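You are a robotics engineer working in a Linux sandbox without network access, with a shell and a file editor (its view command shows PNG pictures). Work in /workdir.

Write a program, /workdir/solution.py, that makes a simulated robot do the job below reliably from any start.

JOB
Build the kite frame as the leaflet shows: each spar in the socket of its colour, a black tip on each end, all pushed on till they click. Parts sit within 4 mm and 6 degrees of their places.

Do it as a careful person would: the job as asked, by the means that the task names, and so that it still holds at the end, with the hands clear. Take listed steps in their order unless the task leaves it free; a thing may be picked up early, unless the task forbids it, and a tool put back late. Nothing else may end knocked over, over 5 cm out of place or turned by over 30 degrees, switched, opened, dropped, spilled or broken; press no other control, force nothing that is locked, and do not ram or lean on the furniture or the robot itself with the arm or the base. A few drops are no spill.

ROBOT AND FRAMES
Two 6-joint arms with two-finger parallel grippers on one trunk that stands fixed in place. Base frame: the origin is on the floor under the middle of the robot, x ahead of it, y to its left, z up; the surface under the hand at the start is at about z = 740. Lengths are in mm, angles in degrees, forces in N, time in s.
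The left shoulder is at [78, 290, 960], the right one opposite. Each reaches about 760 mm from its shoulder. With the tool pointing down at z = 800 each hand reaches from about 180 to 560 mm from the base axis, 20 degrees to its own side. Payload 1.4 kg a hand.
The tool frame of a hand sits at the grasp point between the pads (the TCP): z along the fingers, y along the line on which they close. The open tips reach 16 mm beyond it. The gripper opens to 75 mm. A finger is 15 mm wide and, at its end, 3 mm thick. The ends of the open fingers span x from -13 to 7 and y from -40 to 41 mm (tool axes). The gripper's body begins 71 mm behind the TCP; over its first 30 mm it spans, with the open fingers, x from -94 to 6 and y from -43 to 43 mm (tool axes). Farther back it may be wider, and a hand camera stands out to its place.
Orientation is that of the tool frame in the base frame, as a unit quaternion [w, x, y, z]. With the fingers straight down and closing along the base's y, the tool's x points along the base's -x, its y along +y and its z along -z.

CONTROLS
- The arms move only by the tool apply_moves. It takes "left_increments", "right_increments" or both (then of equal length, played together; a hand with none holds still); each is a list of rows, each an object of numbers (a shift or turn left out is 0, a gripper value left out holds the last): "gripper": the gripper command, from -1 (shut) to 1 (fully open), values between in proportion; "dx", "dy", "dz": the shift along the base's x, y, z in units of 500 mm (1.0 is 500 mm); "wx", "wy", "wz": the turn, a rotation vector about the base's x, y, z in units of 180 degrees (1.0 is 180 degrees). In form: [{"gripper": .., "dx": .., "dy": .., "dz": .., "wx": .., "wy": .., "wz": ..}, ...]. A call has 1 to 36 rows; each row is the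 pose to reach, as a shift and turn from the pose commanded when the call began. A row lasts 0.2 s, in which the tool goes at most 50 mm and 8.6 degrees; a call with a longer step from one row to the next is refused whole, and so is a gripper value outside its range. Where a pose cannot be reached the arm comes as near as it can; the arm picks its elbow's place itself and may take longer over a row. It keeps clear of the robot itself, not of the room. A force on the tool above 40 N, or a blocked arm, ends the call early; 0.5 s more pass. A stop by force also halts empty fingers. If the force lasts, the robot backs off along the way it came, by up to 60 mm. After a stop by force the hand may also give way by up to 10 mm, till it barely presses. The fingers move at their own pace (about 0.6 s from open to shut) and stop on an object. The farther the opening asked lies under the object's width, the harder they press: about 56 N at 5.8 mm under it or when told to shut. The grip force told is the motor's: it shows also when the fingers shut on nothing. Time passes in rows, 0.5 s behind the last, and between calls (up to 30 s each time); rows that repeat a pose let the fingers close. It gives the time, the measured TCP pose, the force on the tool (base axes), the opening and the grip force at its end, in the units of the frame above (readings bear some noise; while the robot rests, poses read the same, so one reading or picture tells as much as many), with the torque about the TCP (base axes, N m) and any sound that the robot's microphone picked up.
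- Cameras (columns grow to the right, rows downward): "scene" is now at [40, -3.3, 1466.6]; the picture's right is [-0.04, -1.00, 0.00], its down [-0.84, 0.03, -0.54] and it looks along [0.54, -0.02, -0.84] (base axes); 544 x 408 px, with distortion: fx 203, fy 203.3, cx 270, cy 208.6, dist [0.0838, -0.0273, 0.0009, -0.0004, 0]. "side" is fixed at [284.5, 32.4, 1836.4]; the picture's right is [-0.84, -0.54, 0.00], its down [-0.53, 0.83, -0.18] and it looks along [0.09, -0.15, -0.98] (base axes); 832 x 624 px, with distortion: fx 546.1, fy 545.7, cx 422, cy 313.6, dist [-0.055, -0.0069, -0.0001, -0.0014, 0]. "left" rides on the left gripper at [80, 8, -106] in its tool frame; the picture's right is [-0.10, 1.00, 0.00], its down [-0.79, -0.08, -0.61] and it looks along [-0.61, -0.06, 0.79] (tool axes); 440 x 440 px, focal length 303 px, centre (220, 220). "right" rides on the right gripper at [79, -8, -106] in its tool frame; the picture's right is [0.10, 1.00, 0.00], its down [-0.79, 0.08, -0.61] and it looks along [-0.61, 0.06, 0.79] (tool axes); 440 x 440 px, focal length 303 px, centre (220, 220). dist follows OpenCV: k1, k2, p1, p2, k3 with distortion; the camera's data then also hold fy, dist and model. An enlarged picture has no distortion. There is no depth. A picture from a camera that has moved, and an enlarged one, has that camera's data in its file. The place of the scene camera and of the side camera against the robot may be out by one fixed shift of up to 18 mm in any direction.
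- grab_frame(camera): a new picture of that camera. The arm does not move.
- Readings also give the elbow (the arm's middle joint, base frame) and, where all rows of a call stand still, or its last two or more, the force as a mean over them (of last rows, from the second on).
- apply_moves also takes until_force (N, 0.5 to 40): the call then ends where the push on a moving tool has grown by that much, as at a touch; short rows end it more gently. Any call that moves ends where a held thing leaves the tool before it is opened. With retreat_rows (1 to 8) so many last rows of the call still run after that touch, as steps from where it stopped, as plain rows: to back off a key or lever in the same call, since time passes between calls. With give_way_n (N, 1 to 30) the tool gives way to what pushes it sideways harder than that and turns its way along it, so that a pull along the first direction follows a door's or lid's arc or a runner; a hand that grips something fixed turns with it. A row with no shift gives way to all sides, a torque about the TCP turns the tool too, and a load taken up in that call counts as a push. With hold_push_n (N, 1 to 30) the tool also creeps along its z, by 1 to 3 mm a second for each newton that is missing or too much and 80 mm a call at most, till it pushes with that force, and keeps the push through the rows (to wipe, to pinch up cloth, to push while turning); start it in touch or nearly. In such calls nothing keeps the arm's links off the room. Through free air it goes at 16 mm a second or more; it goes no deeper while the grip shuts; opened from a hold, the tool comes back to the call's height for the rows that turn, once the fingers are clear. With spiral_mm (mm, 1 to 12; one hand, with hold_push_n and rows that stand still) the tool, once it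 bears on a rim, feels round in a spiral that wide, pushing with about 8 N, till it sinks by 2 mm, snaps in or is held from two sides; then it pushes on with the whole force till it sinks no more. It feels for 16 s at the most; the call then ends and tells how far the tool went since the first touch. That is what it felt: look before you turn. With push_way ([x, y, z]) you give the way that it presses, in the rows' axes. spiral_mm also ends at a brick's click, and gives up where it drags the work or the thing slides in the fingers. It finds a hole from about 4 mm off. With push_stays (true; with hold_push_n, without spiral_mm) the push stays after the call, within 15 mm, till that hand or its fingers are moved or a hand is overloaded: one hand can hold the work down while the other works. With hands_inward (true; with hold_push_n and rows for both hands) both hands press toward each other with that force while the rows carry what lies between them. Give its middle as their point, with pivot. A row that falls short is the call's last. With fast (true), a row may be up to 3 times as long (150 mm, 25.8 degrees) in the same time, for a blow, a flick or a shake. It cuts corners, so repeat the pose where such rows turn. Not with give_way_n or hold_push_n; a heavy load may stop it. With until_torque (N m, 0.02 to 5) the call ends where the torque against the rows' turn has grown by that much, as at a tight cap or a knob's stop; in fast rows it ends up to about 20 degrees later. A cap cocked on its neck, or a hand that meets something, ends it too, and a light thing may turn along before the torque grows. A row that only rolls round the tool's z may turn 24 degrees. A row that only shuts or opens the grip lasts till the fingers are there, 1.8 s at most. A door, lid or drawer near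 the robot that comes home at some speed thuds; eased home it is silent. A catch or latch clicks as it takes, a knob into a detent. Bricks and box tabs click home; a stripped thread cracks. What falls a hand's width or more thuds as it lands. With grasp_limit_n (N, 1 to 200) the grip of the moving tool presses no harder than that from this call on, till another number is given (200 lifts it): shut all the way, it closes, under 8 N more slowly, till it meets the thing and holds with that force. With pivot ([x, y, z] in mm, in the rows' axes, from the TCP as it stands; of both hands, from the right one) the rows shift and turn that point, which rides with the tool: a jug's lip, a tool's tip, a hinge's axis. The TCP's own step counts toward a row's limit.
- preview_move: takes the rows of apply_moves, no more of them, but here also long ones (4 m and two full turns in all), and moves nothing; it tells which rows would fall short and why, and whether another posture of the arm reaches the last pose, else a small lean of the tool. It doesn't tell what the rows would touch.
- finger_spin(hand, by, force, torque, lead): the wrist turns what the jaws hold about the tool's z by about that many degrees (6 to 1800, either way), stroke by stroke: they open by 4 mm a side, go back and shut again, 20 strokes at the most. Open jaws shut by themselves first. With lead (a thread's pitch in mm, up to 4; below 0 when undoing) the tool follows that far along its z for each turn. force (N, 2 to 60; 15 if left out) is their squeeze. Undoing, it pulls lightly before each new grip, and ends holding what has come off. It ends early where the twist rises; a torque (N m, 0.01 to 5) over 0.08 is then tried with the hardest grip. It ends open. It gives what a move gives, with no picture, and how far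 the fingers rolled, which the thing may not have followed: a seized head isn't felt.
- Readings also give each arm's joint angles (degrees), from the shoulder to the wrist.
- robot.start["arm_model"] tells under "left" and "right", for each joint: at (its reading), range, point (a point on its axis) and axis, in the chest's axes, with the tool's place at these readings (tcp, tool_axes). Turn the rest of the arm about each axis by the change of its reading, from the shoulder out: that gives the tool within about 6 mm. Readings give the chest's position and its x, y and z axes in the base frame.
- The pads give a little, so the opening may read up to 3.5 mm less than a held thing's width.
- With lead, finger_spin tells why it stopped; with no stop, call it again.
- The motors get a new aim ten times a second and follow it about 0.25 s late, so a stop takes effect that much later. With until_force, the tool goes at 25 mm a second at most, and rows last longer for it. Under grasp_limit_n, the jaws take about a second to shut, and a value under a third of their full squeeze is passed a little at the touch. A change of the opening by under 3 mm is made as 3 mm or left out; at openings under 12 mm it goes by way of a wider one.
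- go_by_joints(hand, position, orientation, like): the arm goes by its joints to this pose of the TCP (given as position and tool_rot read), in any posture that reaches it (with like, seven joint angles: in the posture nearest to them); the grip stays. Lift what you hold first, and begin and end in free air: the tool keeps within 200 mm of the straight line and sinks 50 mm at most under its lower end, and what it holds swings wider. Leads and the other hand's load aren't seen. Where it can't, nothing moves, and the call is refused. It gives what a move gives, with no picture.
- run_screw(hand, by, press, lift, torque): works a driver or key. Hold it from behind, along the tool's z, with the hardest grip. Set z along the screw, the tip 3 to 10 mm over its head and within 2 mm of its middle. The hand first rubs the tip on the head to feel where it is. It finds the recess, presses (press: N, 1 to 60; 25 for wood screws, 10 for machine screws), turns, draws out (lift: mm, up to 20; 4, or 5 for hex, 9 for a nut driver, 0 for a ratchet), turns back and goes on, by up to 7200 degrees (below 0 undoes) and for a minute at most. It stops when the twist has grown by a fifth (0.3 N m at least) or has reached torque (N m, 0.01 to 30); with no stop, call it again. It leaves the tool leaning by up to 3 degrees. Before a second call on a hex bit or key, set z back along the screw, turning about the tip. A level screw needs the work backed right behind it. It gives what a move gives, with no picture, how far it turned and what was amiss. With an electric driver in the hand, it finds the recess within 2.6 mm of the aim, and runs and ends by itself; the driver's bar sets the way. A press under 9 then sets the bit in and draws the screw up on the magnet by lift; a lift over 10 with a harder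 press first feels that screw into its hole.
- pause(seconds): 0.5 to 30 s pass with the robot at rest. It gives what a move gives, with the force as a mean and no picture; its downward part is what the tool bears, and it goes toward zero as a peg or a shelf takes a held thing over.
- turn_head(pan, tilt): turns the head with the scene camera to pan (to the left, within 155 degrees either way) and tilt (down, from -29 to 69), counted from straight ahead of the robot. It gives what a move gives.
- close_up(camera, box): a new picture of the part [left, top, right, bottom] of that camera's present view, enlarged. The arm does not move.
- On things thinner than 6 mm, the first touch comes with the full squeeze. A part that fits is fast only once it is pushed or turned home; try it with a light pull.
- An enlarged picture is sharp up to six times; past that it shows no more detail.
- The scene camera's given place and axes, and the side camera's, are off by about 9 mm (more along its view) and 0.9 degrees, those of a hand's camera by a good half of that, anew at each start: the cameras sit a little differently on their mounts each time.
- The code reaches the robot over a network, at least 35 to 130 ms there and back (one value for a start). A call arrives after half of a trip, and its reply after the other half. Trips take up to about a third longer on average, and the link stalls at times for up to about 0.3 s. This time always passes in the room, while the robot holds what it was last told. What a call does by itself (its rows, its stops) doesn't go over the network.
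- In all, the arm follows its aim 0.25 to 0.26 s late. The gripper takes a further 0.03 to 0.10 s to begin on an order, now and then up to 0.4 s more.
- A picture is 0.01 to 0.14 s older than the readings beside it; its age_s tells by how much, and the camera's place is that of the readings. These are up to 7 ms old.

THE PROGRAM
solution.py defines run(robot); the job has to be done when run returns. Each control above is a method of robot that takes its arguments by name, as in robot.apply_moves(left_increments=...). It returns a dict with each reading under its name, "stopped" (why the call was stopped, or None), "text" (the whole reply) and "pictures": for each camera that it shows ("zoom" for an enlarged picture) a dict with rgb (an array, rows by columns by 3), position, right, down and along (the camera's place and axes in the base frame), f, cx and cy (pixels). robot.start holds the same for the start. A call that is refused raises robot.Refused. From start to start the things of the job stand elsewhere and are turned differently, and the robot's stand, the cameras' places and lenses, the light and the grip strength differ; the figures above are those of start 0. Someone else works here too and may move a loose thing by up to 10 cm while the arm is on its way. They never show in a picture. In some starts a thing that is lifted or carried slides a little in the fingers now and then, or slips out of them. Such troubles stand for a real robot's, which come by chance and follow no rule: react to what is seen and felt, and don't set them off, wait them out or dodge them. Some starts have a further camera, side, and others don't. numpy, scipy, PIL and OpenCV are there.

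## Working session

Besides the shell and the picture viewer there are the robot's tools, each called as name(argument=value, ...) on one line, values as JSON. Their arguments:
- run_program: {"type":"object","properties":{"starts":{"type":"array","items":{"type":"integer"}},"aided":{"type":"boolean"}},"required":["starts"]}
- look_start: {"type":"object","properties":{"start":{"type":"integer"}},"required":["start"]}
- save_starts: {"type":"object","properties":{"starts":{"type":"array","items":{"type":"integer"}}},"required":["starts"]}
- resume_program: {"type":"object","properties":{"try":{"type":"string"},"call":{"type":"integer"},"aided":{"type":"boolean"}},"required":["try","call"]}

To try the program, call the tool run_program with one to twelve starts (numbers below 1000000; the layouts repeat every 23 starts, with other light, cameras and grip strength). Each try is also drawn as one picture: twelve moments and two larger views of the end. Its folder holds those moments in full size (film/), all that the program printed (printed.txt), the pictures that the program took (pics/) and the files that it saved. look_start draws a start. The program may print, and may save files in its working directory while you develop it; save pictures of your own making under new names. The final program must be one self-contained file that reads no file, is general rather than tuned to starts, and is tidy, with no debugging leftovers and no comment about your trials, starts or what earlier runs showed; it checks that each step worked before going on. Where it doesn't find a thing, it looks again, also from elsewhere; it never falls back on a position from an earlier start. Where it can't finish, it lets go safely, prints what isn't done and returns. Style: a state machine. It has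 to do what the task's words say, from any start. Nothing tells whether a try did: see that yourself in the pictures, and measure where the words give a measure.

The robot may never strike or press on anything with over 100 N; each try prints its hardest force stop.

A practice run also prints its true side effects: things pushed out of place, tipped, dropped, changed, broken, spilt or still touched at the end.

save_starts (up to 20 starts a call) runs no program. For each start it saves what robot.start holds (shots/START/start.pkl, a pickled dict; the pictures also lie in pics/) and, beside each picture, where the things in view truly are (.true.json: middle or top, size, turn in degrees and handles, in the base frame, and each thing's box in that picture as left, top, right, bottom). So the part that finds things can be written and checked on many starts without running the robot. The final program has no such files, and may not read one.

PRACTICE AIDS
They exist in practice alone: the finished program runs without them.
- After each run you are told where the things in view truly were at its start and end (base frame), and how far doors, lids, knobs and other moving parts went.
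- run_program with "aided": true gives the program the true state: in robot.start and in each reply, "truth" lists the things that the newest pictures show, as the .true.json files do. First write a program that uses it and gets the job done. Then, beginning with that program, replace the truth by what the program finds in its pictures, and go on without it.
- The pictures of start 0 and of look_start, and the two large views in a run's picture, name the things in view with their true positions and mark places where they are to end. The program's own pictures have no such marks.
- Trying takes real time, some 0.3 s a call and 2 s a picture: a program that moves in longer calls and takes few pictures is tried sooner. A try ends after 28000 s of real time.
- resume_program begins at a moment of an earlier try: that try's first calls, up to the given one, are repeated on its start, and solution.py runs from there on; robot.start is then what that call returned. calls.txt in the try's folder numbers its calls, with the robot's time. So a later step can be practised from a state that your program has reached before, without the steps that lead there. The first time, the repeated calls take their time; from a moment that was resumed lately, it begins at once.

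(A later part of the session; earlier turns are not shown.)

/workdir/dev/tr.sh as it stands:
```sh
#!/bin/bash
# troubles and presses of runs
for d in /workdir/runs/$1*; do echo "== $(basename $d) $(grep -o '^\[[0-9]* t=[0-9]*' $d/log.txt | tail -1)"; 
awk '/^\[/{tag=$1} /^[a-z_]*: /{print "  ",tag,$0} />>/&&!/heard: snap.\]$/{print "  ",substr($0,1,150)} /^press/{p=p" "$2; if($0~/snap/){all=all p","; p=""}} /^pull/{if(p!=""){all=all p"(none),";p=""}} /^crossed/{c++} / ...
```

run_program(starts=[101,102,103,104,105,106,107,108,109,110,111,112])

```text
start 101: the program ran to its end; ended at 1015 s after 533 calls; force stops 0; side effects: none; picture: runs/029_start101/film.png
truly, at the start (base frame, mm): centre cross middle [519.0, 279.0, 757.0], turned 26.0 degrees; yellow spar middle [597.0, -261.0, 759.0], turned -91.0 degrees; spar tip middle [627.0, 279.0, 761.0], turned -4.0 degrees; blue spar middle [606.0, -228.0, 759.0], turned -91.0 degrees; spar tip middle [603.0, -387.0, 761.0], turned 32.0 degrees; red spar middle [607.0, -194.0, 759.0], turned -91.0 degrees; spar tip middle [671.0, 277.0, 761.0], turned -4.0 degrees; green spar middle [605.0, -296.0, 759.0], turned -91.0 degrees; spar tip middle [640.0, -363.0, 761.0], turned 32.0 degrees; tip board middle [648.0, 277.0, 748.0], turned -93.0 degrees; tip board middle [621.0, -376.0, 748.0], turned -58.0 degrees; spar rest middle [597.0, -244.0, 750.0], turned -91.0 degrees
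truly, at the end (base frame, mm): centre cross middle [458.0, 278.0, 757.0], turned 43.0 degrees; yellow spar middle [403.0, 228.0, 748.0], turned -48.0 degrees; spar tip middle [405.0, -234.0, 747.0], turned 179.0 degrees; blue spar middle [558.0, 371.0, 748.0], turned 133.0 degrees; spar tip middle [603.0, -387.0, 761.0], turned 32.0 degrees; red spar middle [392.0, 349.0, 748.0], turned -137.0 degrees; spar tip middle [362.0, -42.0, 747.0], turned -122.0 degrees; green spar middle [523.0, 207.0, 748.0], turned -138.0 degrees; spar tip middle [640.0, -363.0, 761.0], turned 32.0 degrees; tip board middle [621.0, -376.0, 748.0], turned -58.0 degrees; spar rest middle [597.0, -251.0, 750.0], turned -90.0 degrees
6 recoveries; Not done: tip of the yellow spar, tip of the blue spar, tip of the green spar, tip of the red spar

start 102: the program ran to its end; ended at 823 s after 420 calls; force stops 0; side effects: none; picture: runs/029_start102/film.png
truly, at the start (base frame, mm): centre cross middle [575.0, 227.0, 757.0], turned 154.0 degrees; yellow spar middle [565.0, -273.0, 759.0], turned -80.0 degrees; spar tip middle [446.0, 203.0, 761.0], turned 8.0 degrees; blue spar middle [569.0, -238.0, 759.0], turned -80.0 degrees; spar tip middle [482.0, -410.0, 761.0], turned 14.0 degrees; red spar middle [563.0, -204.0, 759.0], turned -80.0 degrees; spar tip middle [489.0, 209.0, 761.0], turned 8.0 degrees; green spar middle [580.0, -305.0, 759.0], turned -80.0 degrees; spar tip middle [525.0, -399.0, 761.0], turned 14.0 degrees; tip board middle [503.0, -405.0, 748.0], turned -75.0 degrees; tip board middle [467.0, 205.0, 748.0], turned -82.0 degrees; spar rest middle [562.0, -256.0, 750.0], turned -80.0 degrees
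truly, at the end (base frame, mm): centre cross middle [481.0, 342.0, 757.0], turned -62.0 degrees; yellow spar middle [447.0, 408.0, 748.0], turned -152.0 degrees; spar tip middle [352.0, 75.0, 747.0], turned 60.0 degrees; blue spar middle [546.0, 221.0, 747.0], turned 28.0 degrees; spar tip middle [482.0, -410.0, 761.0], turned 14.0 degrees; red spar middle [567.0, 388.0, 748.0], turned 118.0 degrees; spar tip middle [269.0, -87.0, 747.0], turned 119.0 degrees; green spar middle [396.0, 297.0, 748.0], turned 118.0 degrees; spar tip middle [525.0, -399.0, 761.0], turned 14.0 degrees; tip board middle [503.0, -405.0, 748.0], turned -75.0 degrees; tip board middle [465.0, 206.0, 748.0], turned -82.0 degrees; spar rest middle [563.0, -260.0, 750.0], turned -80.0 degrees
5 recoveries; Not done: tip of the yellow spar, tip of the blue spar, tip of the green spar, tip of the red spar

start 103: the program ran to its end; ended at 254 s after 229 calls; force stops 0; side effects: none; picture: runs/029_start103/film.png
truly, at the start (base frame, mm): centre cross middle [502.0, 298.0, 757.0], turned 21.0 degrees; yellow spar middle [547.0, -195.0, 759.0], turned -94.0 degrees; spar tip middle [508.0, 403.0, 761.0], turned -20.0 degrees; blue spar middle [558.0, -162.0, 759.0], turned -94.0 degrees; spar tip middle [504.0, -389.0, 761.0], turned -32.0 degrees; red spar middle [560.0, -128.0, 759.0], turned -94.0 degrees; spar tip middle [550.0, 388.0, 761.0], turned -20.0 degrees; green spar middle [553.0, -230.0, 759.0], turned -94.0 degrees; spar tip middle [542.0, -413.0, 761.0], turned -32.0 degrees; tip board middle [522.0, -401.0, 748.0], turned -122.0 degrees; tip board middle [528.0, 395.0, 748.0], turned -110.0 degrees; spar rest middle [548.0, -178.0, 750.0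], turned -94.0 degrees
truly, at the end (base frame, mm): centre cross middle [502.0, 298.0, 757.0], turned 21.0 degrees; yellow spar middle [547.0, -195.0, 759.0], turned -94.0 degrees; spar tip middle [302.0, 25.0, 747.0], turned -122.0 degrees; blue spar middle [558.0, -162.0, 759.0], turned -94.0 degrees; spar tip middle [504.0, -389.0, 761.0], turned -32.0 degrees; red spar middle [560.0, -128.0, 759.0], turned -94.0 degrees; spar tip middle [286.0, -145.0, 747.0], turned -47.0 degrees; green spar middle [553.0, -230.0, 759.0], turned -94.0 degrees; spar tip middle [542.0, -413.0, 761.0], turned -32.0 degrees; tip board middle [522.0, -401.0, 748.0], turned -122.0 degrees; tip board middle [528.0, 399.0, 748.0], turned -110.0 degrees; spar rest middle [548.0, -178.0, 750.0], turned -94.0 degrees
5 recoveries; Not done: yellow spar, blue spar, green spar, red spar, tip of the yellow spar, tip of the blue spar, tip of the green spar, tip of the red spar

start 104: the program ran to its end; ended at 976 s after 498 calls; force stops 0; side effects: none; picture: runs/029_start104/film.png
truly, at the start (base frame, mm): centre cross middle [418.0, 244.0, 757.0], turned 115.0 degrees; yellow spar middle [590.0, -248.0, 759.0], turned -62.0 degrees; spar tip middle [596.0, 167.0, 761.0], turned 30.0 degrees; blue spar middle [582.0, -214.0, 759.0], turned -62.0 degrees; spar tip middle [472.0, -455.0, 761.0], turned 34.0 degrees; red spar middle [566.0, -184.0, 759.0], turned -62.0 degrees; spar tip middle [634.0, 189.0, 761.0], turned 30.0 degrees; green spar middle [614.0, -274.0, 759.0], turned -62.0 degrees; spar tip middle [508.0, -430.0, 761.0], turned 34.0 degrees; tip board middle [490.0, -444.0, 748.0], turned -56.0 degrees; tip board middle [614.0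, 177.0, 748.0], turned -60.0 degrees
truly, at the end (base frame, mm): centre cross middle [386.0, 144.0, 757.0], turned -33.0 degrees; yellow spar middle [324.0, 184.0, 748.0], turned -123.0 degrees; spar tip middle [275.0, 217.0, 748.0], turned 57.0 degrees; blue spar middle [501.0, 69.0, 747.0], turned 57.0 degrees; spar tip middle [289.0, -5.0, 748.0], turned 147.0 degrees; red spar middle [439.0, 225.0, 748.0], turned 147.0 degrees; spar tip middle [603.0, 2.0, 747.0], turned 57.0 degrees; green spar middle [333.0, 63.0, 748.0], turned 146.0 degrees; spar tip middle [484.0, 293.0, 748.0], turned -33.0 degrees; tip board middle [489.0, -444.0, 748.0], turned -57.0 degrees; spar rest middle [573.0, -237.0, 750.0], turned -59.0 degrees
4 recoveries; The kite frame is built.

start 105: the program ran to its end; ended at 333 s after 176 calls; force stops 0; side effects: none; picture: runs/029_start105/film.png
truly, at the start (base frame, mm): centre cross middle [442.0, -51.0, 757.0], turned -32.0 degrees; yellow spar middle [448.0, -256.0, 759.0], turned -96.0 degrees; spar tip middle [405.0, 397.0, 761.0], turned -19.0 degrees; blue spar middle [460.0, -224.0, 759.0], turned -96.0 degrees; spar tip middle [635.0, -332.0, 761.0], turned -24.0 degrees; red spar middle [463.0, -190.0, 759.0], turned -96.0 degrees; spar tip middle [447.0, 383.0, 761.0], turned -19.0 degrees; green spar middle [453.0, -291.0, 759.0], turned -96.0 degrees; spar tip middle [675.0, -349.0, 761.0], turned -24.0 degrees; spar rest middle [449.0, -239.0, 750.0], turned -96.0 degrees; tip board middle [424.0, 389.0, 748.0], turned -108.0 degrees
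truly, at the end (base frame, mm): centre cross middle [261.0, 398.0, 757.0], turned 44.0 degrees; yellow spar middle [265.0, -308.0, 744.0], turned -168.0 degrees; spar tip middle [294.0, -69.0, 747.0], turned 29.0 degrees; blue spar middle [460.0, -225.0, 759.0], turned -96.0 degrees; spar tip middle [635.0, -332.0, 761.0], turned -24.0 degrees; red spar middle [463.0, -191.0, 759.0], turned -96.0 degrees; spar tip middle [351.0, 63.0, 747.0], turned 59.0 degrees; green spar middle [453.0, -292.0, 759.0], turned -96.0 degrees; spar tip middle [675.0, -349.0, 761.0], turned -24.0 degrees; tip board middle [424.0, 388.0, 748.0], turned -108.0 degrees; spar rest middle [449.0, -240.0, 750.0], turned -96.0 degrees
5 recoveries; Not done: yellow spar, blue spar, green spar, red spar, tip of the yellow spar, tip of the blue spar, tip of the green spar, tip of the red spar

start 106: the program ran to its end; ended at 231 s after 111 calls; force stops 0; side effects: none; picture: runs/029_start106/film.png
truly, at the start (base frame, mm): centre cross middle [467.0, 402.0, 757.0], turned 172.0 degrees; yellow spar middle [525.0, -57.0, 759.0], turned -112.0 degrees; spar tip middle [634.0, 410.0, 761.0], turned -19.0 degrees; blue spar middle [546.0, -28.0, 759.0], turned -112.0 degrees; spar tip middle [511.0, -267.0, 761.0], turned -18.0 degrees; red spar middle [558.0, 3.0, 759.0], turned -112.0 degrees; spar tip middle [676.0, 395.0, 761.0], turned -19.0 degrees; green spar middle [520.0, -91.0, 759.0], turned -112.0 degrees; spar tip middle [553.0, -281.0, 761.0], turned -18.0 degrees; tip board middle [531.0, -275.0, 748.0], turned -108.0 degrees
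truly, at the end (base frame, mm): centre cross middle [467.0, 402.0, 757.0], turned 172.0 degrees; yellow spar middle [524.0, -57.0, 759.0], turned -112.0 degrees; spar tip middle [330.0, -57.0, 747.0], turned -148.0 degrees; blue spar middle [545.0, -29.0, 759.0], turned -112.0 degrees; spar tip middle [511.0, -267.0, 761.0], turned -18.0 degrees; red spar middle [389.0, -188.0, 744.0], turned -118.0 degrees; spar tip middle [290.0, -239.0, 747.0], turned -88.0 degrees; green spar middle [520.0, -92.0, 759.0], turned -112.0 degrees; spar tip middle [553.0, -281.0, 761.0], turned -18.0 degrees; tip board middle [531.0, -275.0, 748.0], turned -108.0 degrees
5 recoveries; Not done: yellow spar, blue spar, green spar, red spar, tip of the yellow spar, tip of the blue spar, tip of the green spar, tip of the red spar

start 107: the program ran to its end; ended at 1086 s after 554 calls; force stops 0; side effects: none; picture: runs/029_start107/film.png
truly, at the start (base frame, mm): centre cross middle [555.0, 190.0, 757.0], turned 7.0 degrees; yellow spar middle [398.0, -215.0, 759.0], turned -86.0 degrees; spar tip middle [540.0, 363.0, 761.0], turned 8.0 degrees; blue spar middle [405.0, -181.0, 759.0], turned -86.0 degrees; spar tip middle [596.0, -385.0, 761.0], turned -23.0 degrees; red spar middle [403.0, -147.0, 759.0], turned -86.0 degrees; spar tip middle [583.0, 369.0, 761.0], turned 8.0 degrees; green spar middle [409.0, -249.0, 759.0], turned -86.0 degrees; spar tip middle [637.0, -402.0, 761.0], turned -23.0 degrees; spar rest middle [397.0, -198.0, 750.0], turned -86.0 degrees; tip board middle [561.0, 365.0, 748.0], turned -82.0 degrees; tip board middle [615.0, -394.0, 748.0], turned -113.0 degrees
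truly, at the end (base frame, mm): centre cross middle [378.0, 299.0, 757.0], turned -29.0 degrees; yellow spar middle [313.0, 335.0, 748.0], turned -119.0 degrees; spar tip middle [261.0, 364.0, 748.0], turned 61.0 degrees; blue spar middle [497.0, 232.0, 748.0], turned 61.0 degrees; spar tip middle [291.0, 144.0, 748.0], turned 151.0 degrees; red spar middle [425.0, 384.0, 748.0], turned 151.0 degrees; spar tip middle [603.0, 173.0, 747.0], turned -119.0 degrees; green spar middle [330.0, 215.0, 748.0], turned 150.0 degrees; spar tip middle [465.0, 455.0, 748.0], turned -29.0 degrees; spar rest middle [397.0, -207.0, 750.0], turned -87.0 degrees; tip board middle [559.0, 365.0, 748.0], turned -82.0 degrees; tip board middle [616.0, -392.0, 748.0], turned -112.0 degrees
4 recoveries; The kite frame is built.

start 108: the program ran to its end; ended at 356 s after 177 calls; force stops 1, the hardest at 40 N; side effects: none; picture: runs/029_start108/film.png
truly, at the start (base frame, mm): centre cross middle [462.0, 163.0, 757.0], turned 68.0 degrees; yellow spar middle [595.0, -26.0, 759.0], turned -113.0 degrees; spar tip middle [634.0, 450.0, 761.0], turned -38.0 degrees; blue spar middle [616.0, 1.0, 759.0], turned -113.0 degrees; spar tip middle [460.0, -305.0, 761.0], turned 32.0 degrees; red spar middle [630.0, 33.0, 759.0], turned -113.0 degrees; spar tip middle [668.0, 422.0, 761.0], turned -38.0 degrees; green spar middle [590.0, -61.0, 759.0], turned -113.0 degrees; spar tip middle [497.0, -281.0, 761.0], turned 32.0 degrees; tip board middle [478.0, -295.0, 748.0], turned -58.0 degrees; spar rest middle [602.0, -10.0, 750.0], turned -113.0 degrees
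truly, at the end (base frame, mm): centre cross middle [279.0, 418.0, 757.0], turned 101.0 degrees; yellow spar middle [300.0, -400.0, 744.0], turned -75.0 degrees; spar tip middle [314.0, -206.0, 747.0], turned -91.0 degrees; blue spar middle [504.0, -173.0, 744.0], turned -138.0 degrees; spar tip middle [460.0, -305.0, 761.0], turned 32.0 degrees; red spar middle [386.0, 77.0, 744.0], turned -137.0 degrees; spar tip middle [275.0, -293.0, 747.0], turned 60.0 degrees; green spar middle [588.0, -66.0, 759.0], turned -113.0 degrees; spar tip middle [497.0, -281.0, 761.0], turned 32.0 degrees; tip board middle [478.0, -295.0, 748.0], turned -58.0 degrees
5 recoveries; Not done: yellow spar, blue spar, green spar, red spar, tip of the yellow spar, tip of the blue spar, tip of the green spar, tip of the red spar

start 109: the program ran to its end; ended at 1087 s after 557 calls; force stops 0; side effects: none; picture: runs/029_start109/film.png
truly, at the start (base frame, mm): centre cross middle [452.0, -98.0, 757.0], turned -39.0 degrees; yellow spar middle [470.0, -261.0, 759.0], turned -81.0 degrees; spar tip middle [464.0, 256.0, 761.0], turned 14.0 degrees; blue spar middle [473.0, -226.0, 759.0], turned -81.0 degrees; spar tip middle [428.0, -400.0, 761.0], turned -31.0 degrees; red spar middle [468.0, -192.0, 759.0], turned -81.0 degrees; spar tip middle [507.0, 267.0, 761.0], turned 14.0 degrees; green spar middle [483.0, -293.0, 759.0], turned -81.0 degrees; spar tip middle [466.0, -422.0, 761.0], turned -31.0 degrees; tip board middle [485.0, 260.0, 748.0], turned -76.0 degrees; tip board middle [446.0, -411.0, 748.0], turned -120.0 degrees; spar rest middle [467.0, -243.0, 750.0], turned -81.0 degrees
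truly, at the end (base frame, mm): centre cross middle [379.0, 98.0, 757.0], turned 13.0 degrees; yellow spar middle [307.0, 82.0, 748.0], turned -78.0 degrees; spar tip middle [631.0, 155.0, 747.0], turned -77.0 degrees; blue spar middle [512.0, 128.0, 748.0], turned 103.0 degrees; spar tip middle [418.0, -76.0, 748.0], turned -167.0 degrees; red spar middle [358.0, 192.0, 748.0], turned 13.0 degrees; spar tip middle [249.0, 69.0, 748.0], turned 103.0 degrees; green spar middle [400.0, 4.0, 748.0], turned 13.0 degrees; spar tip middle [340.0, 272.0, 748.0], turned 13.0 degrees; tip board middle [446.0, -411.0, 748.0], turned -120.0 degrees; tip board middle [484.0, 258.0, 748.0], turned -76.0 degrees; spar rest middle [467.0, -241.0, 750.0], turned -82.0 degrees
4 recoveries; The kite frame is built.

start 110: the program ran to its end; ended at 1230 s after 637 calls; force stops 0; side effects: none; picture: runs/029_start110/film.png
truly, at the start (base frame, mm): centre cross middle [552.0, 150.0, 757.0], turned 127.0 degrees; yellow spar middle [621.0, -234.0, 759.0], turned -99.0 degrees; spar tip middle [526.0, 371.0, 761.0], turned 9.0 degrees; blue spar middle [635.0, -202.0, 759.0], turned -99.0 degrees; spar tip middle [607.0, -354.0, 761.0], turned 7.0 degrees; red spar middle [641.0, -168.0, 759.0], turned -99.0 degrees; spar tip middle [569.0, 378.0, 761.0], turned 9.0 degrees; green spar middle [624.0, -269.0, 759.0], turned -99.0 degrees; spar tip middle [651.0, -349.0, 761.0], turned 7.0 degrees; tip board middle [547.0, 374.0, 748.0], turned -80.0 degrees; tip board middle [628.0, -353.0, 748.0], turned -83.0 degrees
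truly, at the end (base frame, mm): centre cross middle [503.0, 141.0, 757.0], turned -121.0 degrees; yellow spar middle [542.0, 205.0, 748.0], turned 149.0 degrees; spar tip middle [572.0, 256.0, 748.0], turned -31.0 degrees; blue spar middle [433.0, 24.0, 748.0], turned -30.0 degrees; spar tip middle [350.0, 233.0, 748.0], turned 59.0 degrees; red spar middle [587.0, 92.0, 748.0], turned 59.0 degrees; spar tip middle [371.0, -80.0, 747.0], turned 149.0 degrees; green spar middle [420.0, 191.0, 748.0], turned -120.0 degrees; spar tip middle [656.0, 50.0, 748.0], turned -123.0 degrees; tip board middle [546.0, 374.0, 748.0], turned -80.0 degrees; tip board middle [628.0, -353.0, 748.0], turned -83.0 degrees
11 recoveries; The kite frame is built.

start 111: the program ran to its end; ended at 927 s after 457 calls; force stops 0; side effects: none; picture: runs/029_start111/film.png
truly, at the start (base frame, mm): centre cross middle [495.0, 170.0, 757.0], turned 162.0 degrees; yellow spar middle [662.0, -8.0, 759.0], turned -57.0 degrees; spar tip middle [528.0, 429.0, 761.0], turned -23.0 degrees; blue spar middle [651.0, 25.0, 759.0], turned -57.0 degrees; spar tip middle [485.0, -151.0, 761.0], turned 6.0 degrees; red spar middle [632.0, 54.0, 759.0], turned -57.0 degrees; spar tip middle [569.0, 412.0, 761.0], turned -23.0 degrees; green spar middle [688.0, -32.0, 759.0], turned -57.0 degrees; spar tip middle [529.0, -147.0, 761.0], turned 6.0 degrees; tip board middle [547.0, 420.0, 748.0], turned -113.0 degrees; tip board middle [506.0, -150.0, 748.0], turned -84.0 degrees
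truly, at the end (base frame, mm): centre cross middle [404.0, 259.0, 757.0], turned 19.0 degrees; yellow spar middle [334.0, 235.0, 748.0], turned -71.0 degrees; spar tip middle [521.0, -374.0, 747.0], turned 179.0 degrees; blue spar middle [534.0, 303.0, 747.0], turned 109.0 degrees; spar tip middle [485.0, -151.0, 761.0], turned 6.0 degrees; red spar middle [373.0, 350.0, 748.0], turned -161.0 degrees; spar tip middle [312.0, -172.0, 747.0], turned 149.0 degrees; green spar middle [436.0, 167.0, 748.0], turned 19.0 degrees; spar tip middle [529.0, -147.0, 761.0], turned 6.0 degrees; tip board middle [549.0, 424.0, 748.0], turned -113.0 degrees; tip board middle [506.0, -150.0, 748.0], turned -84.0 degrees
5 recoveries; Not done: tip of the yellow spar, tip of the blue spar, tip of the green spar, tip of the red spar

start 112: the program ran to its end; ended at 739 s after 373 calls; force stops 0; side effects: none; picture: runs/029_start112/film.png
truly, at the start (base frame, mm): centre cross middle [515.0, 474.0, 757.0], turned -88.0 degrees; yellow spar middle [467.0, -176.0, 759.0], turned -97.0 degrees; spar tip middle [617.0, 298.0, 761.0], turned 10.0 degrees; blue spar middle [480.0, -143.0, 759.0], turned -97.0 degrees; spar tip middle [621.0, -328.0, 761.0], turned 34.0 degrees; red spar middle [485.0, -110.0, 759.0], turned -97.0 degrees; spar tip middle [660.0, 305.0, 761.0], turned 10.0 degrees; green spar middle [472.0, -211.0, 759.0], turned -97.0 degrees; spar tip middle [658.0, -304.0, 761.0], turned 34.0 degrees; spar rest middle [469.0, -158.0, 750.0], turned -97.0 degrees; tip board middle [638.0, 300.0, 748.0], turned -80.0 degrees; tip board middle [639.0, -317.0, 748.0], turned -56.0 degrees
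truly, at the end (base frame, mm): centre cross middle [419.0, 175.0, 757.0], turned -119.0 degrees; yellow spar middle [455.0, 240.0, 748.0], turned 151.0 degrees; spar tip middle [294.0, -51.0, 747.0], turned 151.0 degrees; blue spar middle [353.0, 55.0, 748.0], turned -29.0 degrees; spar tip middle [621.0, -328.0, 761.0], turned 34.0 degrees; red spar middle [504.0, 128.0, 748.0], turned 61.0 degrees; spar tip middle [483.0, 292.0, 748.0], turned -29.0 degrees; green spar middle [334.0, 222.0, 748.0], turned 61.0 degrees; spar tip middle [658.0, -304.0, 761.0], turned 34.0 degrees; spar rest middle [467.0, -171.0, 750.0], turned -98.0 degrees
6 recoveries; Not done: tip of the green spar, tip of the red spar
```

```bash
cd /workdir; dev/tr.sh 029 | cut -c1-170
```

```text
== 029_start101 [532 t=1013
   [23 inspect: the tip is not where it was seen
   [332 align: the part has shifted in the fingers
   [374 insert: the part does not find its seat
   [418 align: the part has shifted in the fingers
   [449 insert: the part does not find its seat
   [511 insert: the part does not find its seat
   Not done: tip of the yellow spar, tip of the blue spar, tip of the green spar, tip of the red spar
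   presses:  19, 19, 19, 19, crossings 21 close_ins 77
== 029_start102 [419 t=821
      >> 266 stopped in row 11 (left hand): the arm was blocked; the commanded pose is now the measured one ['left hand out of reach, approached as far a
   [336 align: the part has shifted in the fingers
   [353 align: the part has shifted in the fingers
   [371 align: the part has shifted in the fingers
   [383 align: the part has shifted in the fingers
   [400 align: the seat is not seen
      >> 417 None ['heard: pop']
   Not done: tip of the yellow spar, tip of the blue spar, tip of the green spar, tip of the red spar
   presses:  19, 19, 19, 19, crossings 8 close_ins 36
== 029_start103 [228 t=247
   [27 calibrate: the fingertips are not seen clearly
   [52 calibrate: the fingertips are not seen clearly
   [140 plan: no hand can take the tip
   [181 inspect: the tip is not where it was seen
   [225 inspect: the tip is not where it was seen
   Not done: yellow spar, blue spar, green spar, red spar, tip of the yellow spar, tip of the blue spar, tip of the green spar, tip of the red spar
   presses:  crossings  close_ins 
== 029_start104 [497 t=974
   [243 pick: a pose is out of reach
   [287 pick: the tip does not lie as expected
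   [357 align: the seat is not seen
   [367 align: the seat is not seen
      >> 484 stopped in row 11 (left hand): the arm was blocked; the commanded pose is now the measured one ['heard: snap', 'stopped in row 11 (left hand
      >> 486 None ['heard: pop']
      >> 495 None ['heard: pop']
   The kite frame is built.
   presses:  19, 19, 19, 19, 23, 23, 23, 23, crossings 8 close_ins 29
== 029_start105 [175 t=331
   [59 pick: the cross does not lie as expected
   [126 align: the part has shifted in the fingers
   [132 present: the yellow does not sit right in the fingers
   [151 present: the part has shifted in the fingers
   [158 present: the yellow does not sit right in the fingers
   Not done: yellow spar, blue spar, green spar, red spar, tip of the yellow spar, tip of the blue spar, tip of the green spar, tip of the red spar
   presses:  crossings  close_ins 2
== 029_start106 [110 t=226
   [84 pick: the tip does not lie as expected
   [90 pick: the tip does not lie as expected
   [96 pick: the tip does not lie as expected
   [102 pick: the tip does not lie as expected
   [107 inspect: the tip is not where it was seen
   Not done: yellow spar, blue spar, green spar, red spar, tip of the yellow spar, tip of the blue spar, tip of the green spar, tip of the red spar
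   presses:  crossings  close_ins 
== 029_start107 [553 t=1084
   [367 test: the part is not fast
   [437 inspect: the tip is not where it was seen
   [441 inspect: the tip is not where it was seen
   [444 inspect: the tip is not where it was seen
      >> 540 stopped in row 11 (left hand): the arm was blocked; the commanded pose is now the measured one ['heard: snap', 'stopped in row 11 (left hand
   The kite frame is built.
   presses:  19, 19, 19, 19, 23 25 27(none), 23, 23, 23, 23, crossings 16 close_ins 45
== 029_start108 [176 t=352
   [14 calibrate: the fingertips are not seen clearly
   [102 inspect: the red is not where it was seen
   [106 inspect: the tip is not where it was seen
      >> 137 stopped in row 9 (right hand): the force on the tool passed its limit at 40 N (the readings are from after the stop); the commanded pose is 
   [132 lay: a move was cut short: stopped in row 9 (right hand): the force on the tool passed its limit at 40 N (the readings are from after the stop); the commanded pos
   [153 present: the part has shifted in the fingers
   Not done: yellow spar, blue spar, green spar, red spar, tip of the yellow spar, tip of the blue spar, tip of the green spar, tip of the red spar
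   presses:  crossings  close_ins 
== 029_start109 [556 t=1084
   [365 align: the part has shifted in the fingers
   [430 present: the tip does not sit right in the fingers
   [448 present: the part has shifted in the fingers
   [456 present: the tip does not sit right in the fingers
      >> 543 stopped in row 11 (left hand): the arm was blocked; the commanded pose is now the measured one ['heard: snap', 'stopped in row 11 (left hand
   The kite frame is built.
   presses:  19, 19, 19, 19, 23, 23, 23, 23, crossings 12 close_ins 36
== 029_start110 [636 t=1227
   [20 calibrate: the fingertips are not seen clearly
   [310 present: the part has shifted in the fingers
   [317 present: the tip does not sit right in the fingers
   [336 present: the tip does not sit right in the fingers
   [392 align: the part has shifted in the fingers
   [438 align: the part has shifted in the fingers
   [451 align: the part has shifted in the fingers
   [476 inspect: the tip is not where it was seen
   [517 align: the part has shifted in the fingers
   [530 align: the part has shifted in the fingers
   [586 present: the tip does not sit right in the fingers
      >> 621 stopped in row 11 (left hand): the arm was blocked; the commanded pose is now the measured one ['heard: snap, pop', 'stopped in row 11 (left
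      >> 623 stopped in row 10 (left hand): the arm was blocked; the commanded pose is now the measured one ['heard: snap', 'stopped in row 10 (left hand
   The kite frame is built.
   presses:  19, 19, 19, 19, 23, 23, 23, 23, 25, crossings 12 close_ins 46
== 029_start111 [456 t=925
   [301 present: the tip does not sit right in the fingers
   [366 test: the part is not fast
   [388 test: the part is not fast
   [412 test: the part is not fast
   [436 test: the part is not fast
      >> 454 None ['heard: pop']
   Not done: tip of the yellow spar, tip of the blue spar, tip of the green spar, tip of the red spar
   presses:  19, 19, 19, 19, 23 25 27(none), 23 25 27(none), 23 25 27(none), 23 25 27(none), crossings 12 close_ins 37
== 029_start112 [372 t=735
   [62 inspect: the tip is not where it was seen
   [347 inspect: the tip is not where it was seen
   [351 inspect: the tip is not where it was seen
   [354 inspect: the tip is not where it was seen
   [357 inspect: the tip is not where it was seen
   [361 inspect: the tip is not where it was seen
      >> 370 None ['heard: pop']
   Not done: tip of the green spar, tip of the red spar
   presses:  19, 19, 19, 19, 23, 23, crossings 7 close_ins 24
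```

```bash
cd /workdir/dev; wc -l *.py | tail -80 | head -90; cat build.sh; cat tr.sh
```

```text
   167 a_kin.py
    43 b_body.py
    48 base0.py
    66 c_parts.py
    97 d_shapes.py
    30 e1.py
    39 e2.py
    37 e3.py
     8 e4.py
    23 e5.py
    52 e6.py
    32 e7.py
     7 e8.py
    13 e9.py
   232 e_vision.py
     2 ed.py
    30 f_calib.py
    86 f_find.py
   245 g_motion.py
   140 h_plans.py
   311 k_job.py
    15 kin0.py
   189 l_fit.py
    64 mock.py
    13 mont.py
    20 t1.py
    10 t10.py
     9 t11.py
    65 t12.py
    10 t13.py
    21 t14.py
    23 t15.py
    11 t16.py
     8 t17.py
    12 t18.py
    14 t19.py
    25 t2.py
    31 t20.py
    17 t21.py
    33 t22.py
    27 t23.py
    13 t24.py
    10 t25.py
    18 t26.py
    17 t27.py
    16 t28.py
    15 t29.py
    45 t3.py
    24 t30.py
     8 t31.py
    21 t32.py
     7 t33.py
    18 t4.py
    23 t5.py
    26 t6.py
    83 t7.py
    21 t8.py
    13 t9.py
    67 vlib.py
    62 x_exp.py
     1 x_p.py
    85 z_debug.py
  2918 total
#!/bin/bash
# usage: build.sh [final | extra.py]
cd /workdir/dev
cat a_kin.py b_body.py c_parts.py d_shapes.py e_vision.py f_calib.py f_find.py g_motion.py h_plans.py k_job.py l_fit.py > ../solution.py
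if [ "$1" != final ]; then cat z_debug.py $1 >> ../solution.py; fi
python3 -m py_compile ../solution.py && wc -l ../solution.py
#!/bin/bash
# troubles and presses of runs
for d in /workdir/runs/$1*; do echo "== $(basename $d) $(grep -o '^\[[0-9]* t=[0-9]*' $d/log.txt | tail -1)"; 
awk '/^\[/{tag=$1} /^[a-z_]*: /{print "  ",tag,$0} />>/&&!/heard: snap.\]$/{print "  ",substr($0,1,150)} /^press/{p=p" "$2; if($0~/snap/){all=all p","; p=""}} /^pull/{if(p!=""){all=all p"(none),";p=""}} /^crossed/{c++} /closed/{k++} /^(Not done|The kite)/{print "  ",$0} END{print "   presses:",all,"crossings",c,"close_ins",k}' $d/log.txt; done
```

```bash
cd /workdir/dev; cat k_job.py
```

```text
# ----------------------------------------------------------- the state machine
class Job:
    """Each state is a method that does one step, checks it and gives the next state.

    The left hand holds the frame by its fin and the right hand fits the parts. A part that cannot be taken
    in its working grasp where it lies is first laid on the bare table, turned to suit that grasp.
    """
    PATIENCE = 14  # troubles that one step of the leaflet may have

    def __init__(self, robot):
        self.rig, self.table = Rig(robot), TableMap()
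        self.holder, self.fitter = self.rig.hands['left'], self.rig.hands['right']
        self.loose, self.fitted, self.troubles, self.scans = [], [], 0, 0
        self.uncalibrated = list(self.rig.hands.values())
        self.part = self.user = self.hand = self.grasp = None  # what is fetched, for which hand, by which, and how
        self.seat, self.misses = None, 0

    def run(self):
        state = self.survey
        while state and self.troubles < self.PATIENCE:
            try:
                state = state()
            except (Trouble, self.rig.robot.Refused) as trouble:
                print(f'{state.__name__}: {trouble}')
                state, self.troubles = self.recover, self.troubles + 1
        if state:
            self.give_up()
        self.finish()

    # .......................................................... what is left to do
    @property
    def steps(self):
        return [step for step in LEAFLET if step not in self.fitted]

    def wanted(self):
        """How many parts of each name are still to be taken from the table."""
        names = collections.Counter(['cross'] + [colour if sort == 'spar' else sort for sort, colour in self.steps])
        return names - collections.Counter(hand.load.name for hand in self.rig.hands.values() if hand.load)

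    def missing(self):
        return self.wanted() - collections.Counter(part.name for part in self.loose)

    def nearest(self, name, hand):
        """The loose part of that name that the hand gets most easily."""
        return min((part for part in self.loose if part.name == name), default=None,
                   key=lambda part: self.reach(hand, part) - 500 * part.laid)

    @staticmethod
    def reach(hand, part):
        return np.linalg.norm((part.spot - hand.arm.base)[:2])

    def choose(self):
        for hand in (self.fitter, self.holder):
            if hand.load and not (hand.working and self.holder.load):
                self.hand, self.user = hand, self.holder if hand.load.sort == 'cross' else self.fitter
                return self.lay
        if not self.steps:
            return self.put_down if self.holder.load else None
        if self.holder.load and self.fitter.load:
            return self.present
        sort, colour = self.steps[0]
        self.part, self.user = self.nearest(colour if sort == 'spar' else sort, self.fitter), self.fitter
        if not self.holder.load:
            frame = self.nearest('cross', self.holder)
            beyond = [part for part in self.loose if part.name != 'cross' and part.name in self.wanted() and not part.laid
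                      and (part.awkward or self.reach(self.fitter, part) > max(self.reach(self.holder, part), 520))]
            self.part, self.user = (beyond[0], self.fitter) if beyond and frame and frame.known else (frame, self.holder)
        if self.part is None:
            raise Trouble('a part is missing')
        return self.plan if self.part.known else self.inspect

    # ............................................................. finding the parts
    def park(self, hand):
        distance, angle = pose_gap(hand.T, parking(hand))
        if distance > 30 or angle > 8:
            self.rig.travel(hand, parking(hand))

    def parked(self, hand, with_frame=False):
        """The balls of an arm as it waits, with its present load or with the whole frame."""
        if with_frame:
            body = Body(hand, 7, carry(inverse(WORKING['cross'].T), frame_balls(LEAFLET)))
            return body.at(hand.arm.joints(FRAME_PARK @ WORKING['cross'].T))
        return hand.body().at(hand.arm.joints(parking(hand)))

    def covers(self, margin):
        """Balls over all that hides the table or is known not to be a new find."""
        known = [carry(part.T, part.balls()) + [0, 0, 0, 14] for part in self.loose if part.known and part.fitted]
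        return np.vstack([self.rig.covers(margin)] + known)

    def note(self, seen):
        """Adds what one camera has sighted to the list of loose parts."""
        before = list(self.loose)
        for name, spot in seen:
            apart = [np.linalg.norm(part.spot - spot) - (38 if part in before else 12) - 30 * (name == 'cross')
                     for part in self.loose if part.name == name]
            if name in self.wanted() and min(apart, default=1) > 0:
                self.loose.append(Part(name, spot, self.fitted if name == 'cross' else []))

    def survey(self):
        """Searches the table through the fixed cameras, in enlarged tiles."""
        for hand in self.rig.hands.values():
            self.park(hand)
        self.loose = [part for part in self.loose if part.known]
        for camera, whole in self.rig.fixed.items():
            pixels = whole.project(place(inverse(whole.T), self.table.points[8:-8, 12:-12]))
            pixels = pixels[whole.inside(pixels)]
            size = min(whole.size[0], 0.5 * whole.size[0] * whole.f / np.linalg.norm(whole.T[:3, 3] - (450, 0, TABLE_Z)) * 1.6)
            size = np.round(whole.size * size / whole.size[0])
            low, high = pixels.min(0), np.maximum(pixels.max(0) - size, pixels.min(0))
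            counts = np.ceil((high - low) / (0.8 * size)).astype(int) + 1
            seen = []
            for corner in itertools.product(*map(np.linspace, low, high, counts)):
                corner = np.minimum(np.round(corner), whole.size - size)
                if ((pixels > corner + 0.1 * size) & (pixels < corner + 0.9 * size)).all(1).any():
                    view = self.rig.close_up(camera, [*corner, *(corner + size)])
                    self.table.update(camera, view, self.rig.covers(30))
                    seen += sightings(view, self.covers(0))
            self.note([(name, spot) for name, spot in seen if name in self.missing()])
            if not self.missing():
                break
        return self.calibrate if self.uncalibrated else self.scan

    def calibrate(self):
        """Finds each hand camera's true place from the fingertips, seen against the bare table."""
        hand, distances = self.uncalibrated[0], self.distances()
        reach = np.linalg.norm(self.table.points - hand.arm.base, axis=-1)
        score = distances - 0.3 * np.abs(reach - 470) + self.rig.random.normal(size=reach.shape) * 10 * self.troubles
        T = viewpoint(hand, self.table.points.reshape(-1, 3)[score.argmax()], 130, self.parked(self.rig.other(hand)), -65)
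        if T is None:
            raise Trouble('there is no place to look at the fingers')
        hand.opening = 75
        self.rig.travel(hand, T)
        error = camera_error(self.rig.look(hand), hand.T, hand.width)
        if error is None:
            raise Trouble('the fingertips are not seen clearly')
        hand.camera_error = error
        self.park(self.uncalibrated.pop(0))
        return self.calibrate if self.uncalibrated else self.scan

    def scan(self):
        """Looks for what the fixed cameras have missed with the hands' cameras, patch by patch."""
        patches = [np.array([x, y, LYING_Z]) for x, ys in ((400, (400, 140, -140, -400)), (600, (-400, -140, 140, 400))) for y in ys]
        for _ in patches:
            if not self.missing():
                break
            spot, self.scans = patches[self.scans % len(patches)], self.scans + 1
            hand, T = self.spectator(spot, 210, self.holder if spot[1] > 0 else self.fitter)
            if hand:
                self.note([(name, spot) for name, spot in sightings(self.visit(hand, T), self.covers(0)) if name in self.missing()])
        if self.missing() and self.holder.load:
            return self.put_down
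        return self.choose

    def spectator(self, spot, distance, preferred):
        """An empty hand that can look at a spot, and its pose for that."""
        for hand in (preferred, self.rig.other(preferred)):
            T = None if hand.load else viewpoint(hand, spot, distance, self.parked(self.rig.other(hand)))
            if T is not None:
                return hand, T
        return None, None

    def visit(self, hand, T):
        self.park(self.rig.other(hand))
        hand.opening = 75
        self.rig.travel(hand, T)
        return self.rig.look(hand)

    def inspect(self):
        """Goes near a part to see exactly where and how it lies."""
        part = self.part
        for hand in self.rig.hands.values():  # things lie well clear of the walls
            hand.wall = np.clip(SIDE[hand.name] * part.spot[1] + 130, hand.wall, NEAREST_WALL + 120)
        nearer = min(self.rig.hands.values(), key=lambda hand: self.reach(hand, part) - 120 * (hand is self.user))
        hand, T = self.spectator(part.spot, 130, nearer)
        if hand is None and self.holder.load:
            part.laid, part.awkward = False, True
            return self.put_down
        self.loose.remove(part)
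        if hand is None:
            raise Trouble(f'the {part.name} cannot be looked at')
        others = [other.spot for other in self.loose if other.known and other.name == part.name]
        spots = [spot for name, spot in sightings(self.visit(hand, T), self.covers(0)) if name == part.name
                 and all(np.linalg.norm(spot - other) > 25 for other in others)]
        for spot in sorted(spots, key=lambda spot: np.linalg.norm(spot - part.spot))[:2] + [part.spot]:
            view = self.rig.look(hand, np.array([[*spot, SORTS[part.sort].radius + 30]]))
            middle = shift(*-SORTS[part.sort].middle)
            fit = max((track(view, SHAPES[part.name], pose(turn(EZ, yaw), spot) @ middle, 28, 17, [hand.fingers()])
                       for yaw in range(0, 360, 30)), key=lambda fit: fit.support)
            if fit.support > SURE:
                part.T, part.known, part.laid = upright(part.sort, fit.T), True, False
                frame = carry(part.T, part.balls())
                self.loose = [part] + [other for other in self.loose if other.known or not part.fitted
                                       or ball_gap(frame, np.array([[*other.spot, 25]])) > 0]
                return self.choose
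        raise Trouble(f'the {part.name} is not where it was seen')

    # ...................................................... picking up and laying down
    def distances(self, without=None):
        balls = [carry(part.T, part.balls()) if part.known else np.array([[*part.spot, SORTS[part.sort].radius + 12]])
                 for part in self.loose if part is not without]
        return self.table.distances(np.vstack(balls + [np.zeros((0, 4))]))

    def lay_plan(self, hand, part, grasp, user):
        uses = [(hand, grasp, self.parked(self.rig.other(hand)))]
        if user:
            uses.append((user, WORKING[part.sort], self.parked(self.rig.other(user), user is self.fitter)))
        return plan_lay(self.table, self.distances(part), part, uses)

    def plan(self):
        """Chooses the hand and the grasp: the working grasp if it can be had, else one to move the part with."""
        part, user = self.part, self.user
        if part.sort == 'cross' or (part.laid and self.holder.load):
            self.hand, self.grasp = user, WORKING[part.sort]
            if pick_spare(user, part, self.grasp, self.parked(self.rig.other(user))) > 4:
                return self.pick
        options, self.troubles = [], self.troubles + part.laid
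        for hand in (hand for hand in self.rig.hands.values() if not hand.load):
            other = self.parked(self.rig.other(hand))
            for cost, grasp in fetching_grasps(part.name, (0, -5, 5)[part.fumbles % 3]):
                room = pick_spare(hand, part, grasp, other)
                if room > 4:
                    cost += 6 * (hand is not user) + 5 * min(part.fumbles, 3) * self.rig.random.normal()
                    options.append((cost - min(room, 22), hand, grasp))
        plans = []
        for cost, hand, grasp in sorted(options, key=lambda option: option[0]):
            plan = self.lay_plan(hand, part, laying(grasp.T, grasp.width), user)
            plans += [(cost - plan[0], hand, grasp)] if plan else []
            if len(plans) == 4:
                break
        if plans:
            _, self.hand, self.grasp = min(plans, key=lambda plan: plan[0])
            return self.pick
        if self.holder.load:
            part.laid, part.awkward = False, True
            return self.put_down
        part.known = False
        raise Trouble(f'no hand can take the {part.name}')

    def locate(self, hand, part, spread):
        """Corrects the pose of a part that lies in front of the hand; gives how far off it was, or None."""
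        before, sort = part.T, SORTS[part.sort]
        view = self.rig.look(hand, np.array([[*part.spot, sort.radius + spread]]))
        guesses = [before] + [before @ END_FOR_END] * (part.sort == 'tip')
        fit = max((track(view, SHAPES[part.name], guess, spread, 14, [hand.fingers()]) for guess in guesses),
                  key=lambda fit: fit.support)
        if fit.support < SURE:
            return None
        part.T = upright(part.sort, fit.T)
        if part.T[:3, 0] @ before[:3, 0] < 0 and self.grasp is not WORKING[part.sort]:
            self.grasp, before = self.grasp._replace(T=END_FOR_END @ self.grasp.T), before @ END_FOR_END
        return pose_gap(before, part.T)

    def pick(self):
        rig, hand, part, grasp = self.rig, self.hand, self.part, self.grasp
        self.park(rig.other(hand))
        hand.opening, part.fumbles = grasp.opening, part.fumbles + 1
        far = approach(part.sort, part.T, grasp)[0]
        rig.travel(hand, far, settle=True)
        for spread in (32, 12, 10, 10):
            gap, grasp = self.locate(hand, part, spread), self.grasp
            if gap is None or gap[1] > 25:
                rig.slide(hand, far)
                part.known = gap is not None
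                raise Trouble(f'the {part.name} does not lie as expected')
            if spread < 32 and gap[0] < 6:
                break
            rig.slide(hand, approach(part.sort, part.T, grasp)[1], shake=WOBBLE, learn=0.6)
        _, near, tool = approach(part.sort, part.T, grasp)
        rig.slide(hand, tool, stride=6, shake=SHIVER)
        rig.grip(hand, 0)
        if abs(hand.width - grasp.width) > 2.2:
            width = hand.width
            rig.grip(hand, grasp.opening)
            rig.slide(hand, near, far)
            part.known = False
            raise Trouble(f'the fingers stopped at {width} mm on the {part.name}')
        self.loose.remove(part)
        part.fumbles = 0
        hand.load, hand.load_pose, hand.working = part, inverse(grasp.T), grasp is WORKING[part.sort]
        lifted, up, back = way_out(hand.body(), tool)
        rig.slide(hand, lifted, stride=6)
        rig.slide(hand, up, back, slack=20)
        return self.choose

    def put_down(self):
        self.troubles += 1
        self.hand, self.user = self.holder, self.holder if self.steps else None
        return self.lay

    def lay(self):
        """Lays the hand's load on a bare spot where the hand that needs it next can take it."""
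        rig, hand, part = self.rig, self.hand, self.hand.load
        self.park(rig.other(hand))
        for camera, whole in rig.fixed.items():
            self.table.update(camera, rig.close_up(camera, [0, 0, *whole.size]), rig.covers(30))
        grasp = laying(inverse(hand.load_pose), hand.width)
        plan = self.lay_plan(hand, part, grasp, self.user) or self.lay_plan(hand, part, grasp, None)
        if plan is None:
            raise Trouble(f'there is no room for the {part.name}')
        tool = plan[1] @ grasp.T
        lifted, up, _ = way_out(hand.body(), tool)
        rig.travel(hand, up, settle=True)
        rig.slide(hand, lifted, stride=14)
        rig.slide(hand, shift(z=-7) @ tool, stride=4, shake=SHIVER)
        part.T, part.laid, hand.load = plan[1], True, None
        self.loose.append(part)
        rig.grip(hand, grasp.opening)
        rig.slide(hand, *way_back(tool), stride=14)
        return self.survey if self.missing() and part.sort == 'cross' else self.choose
```

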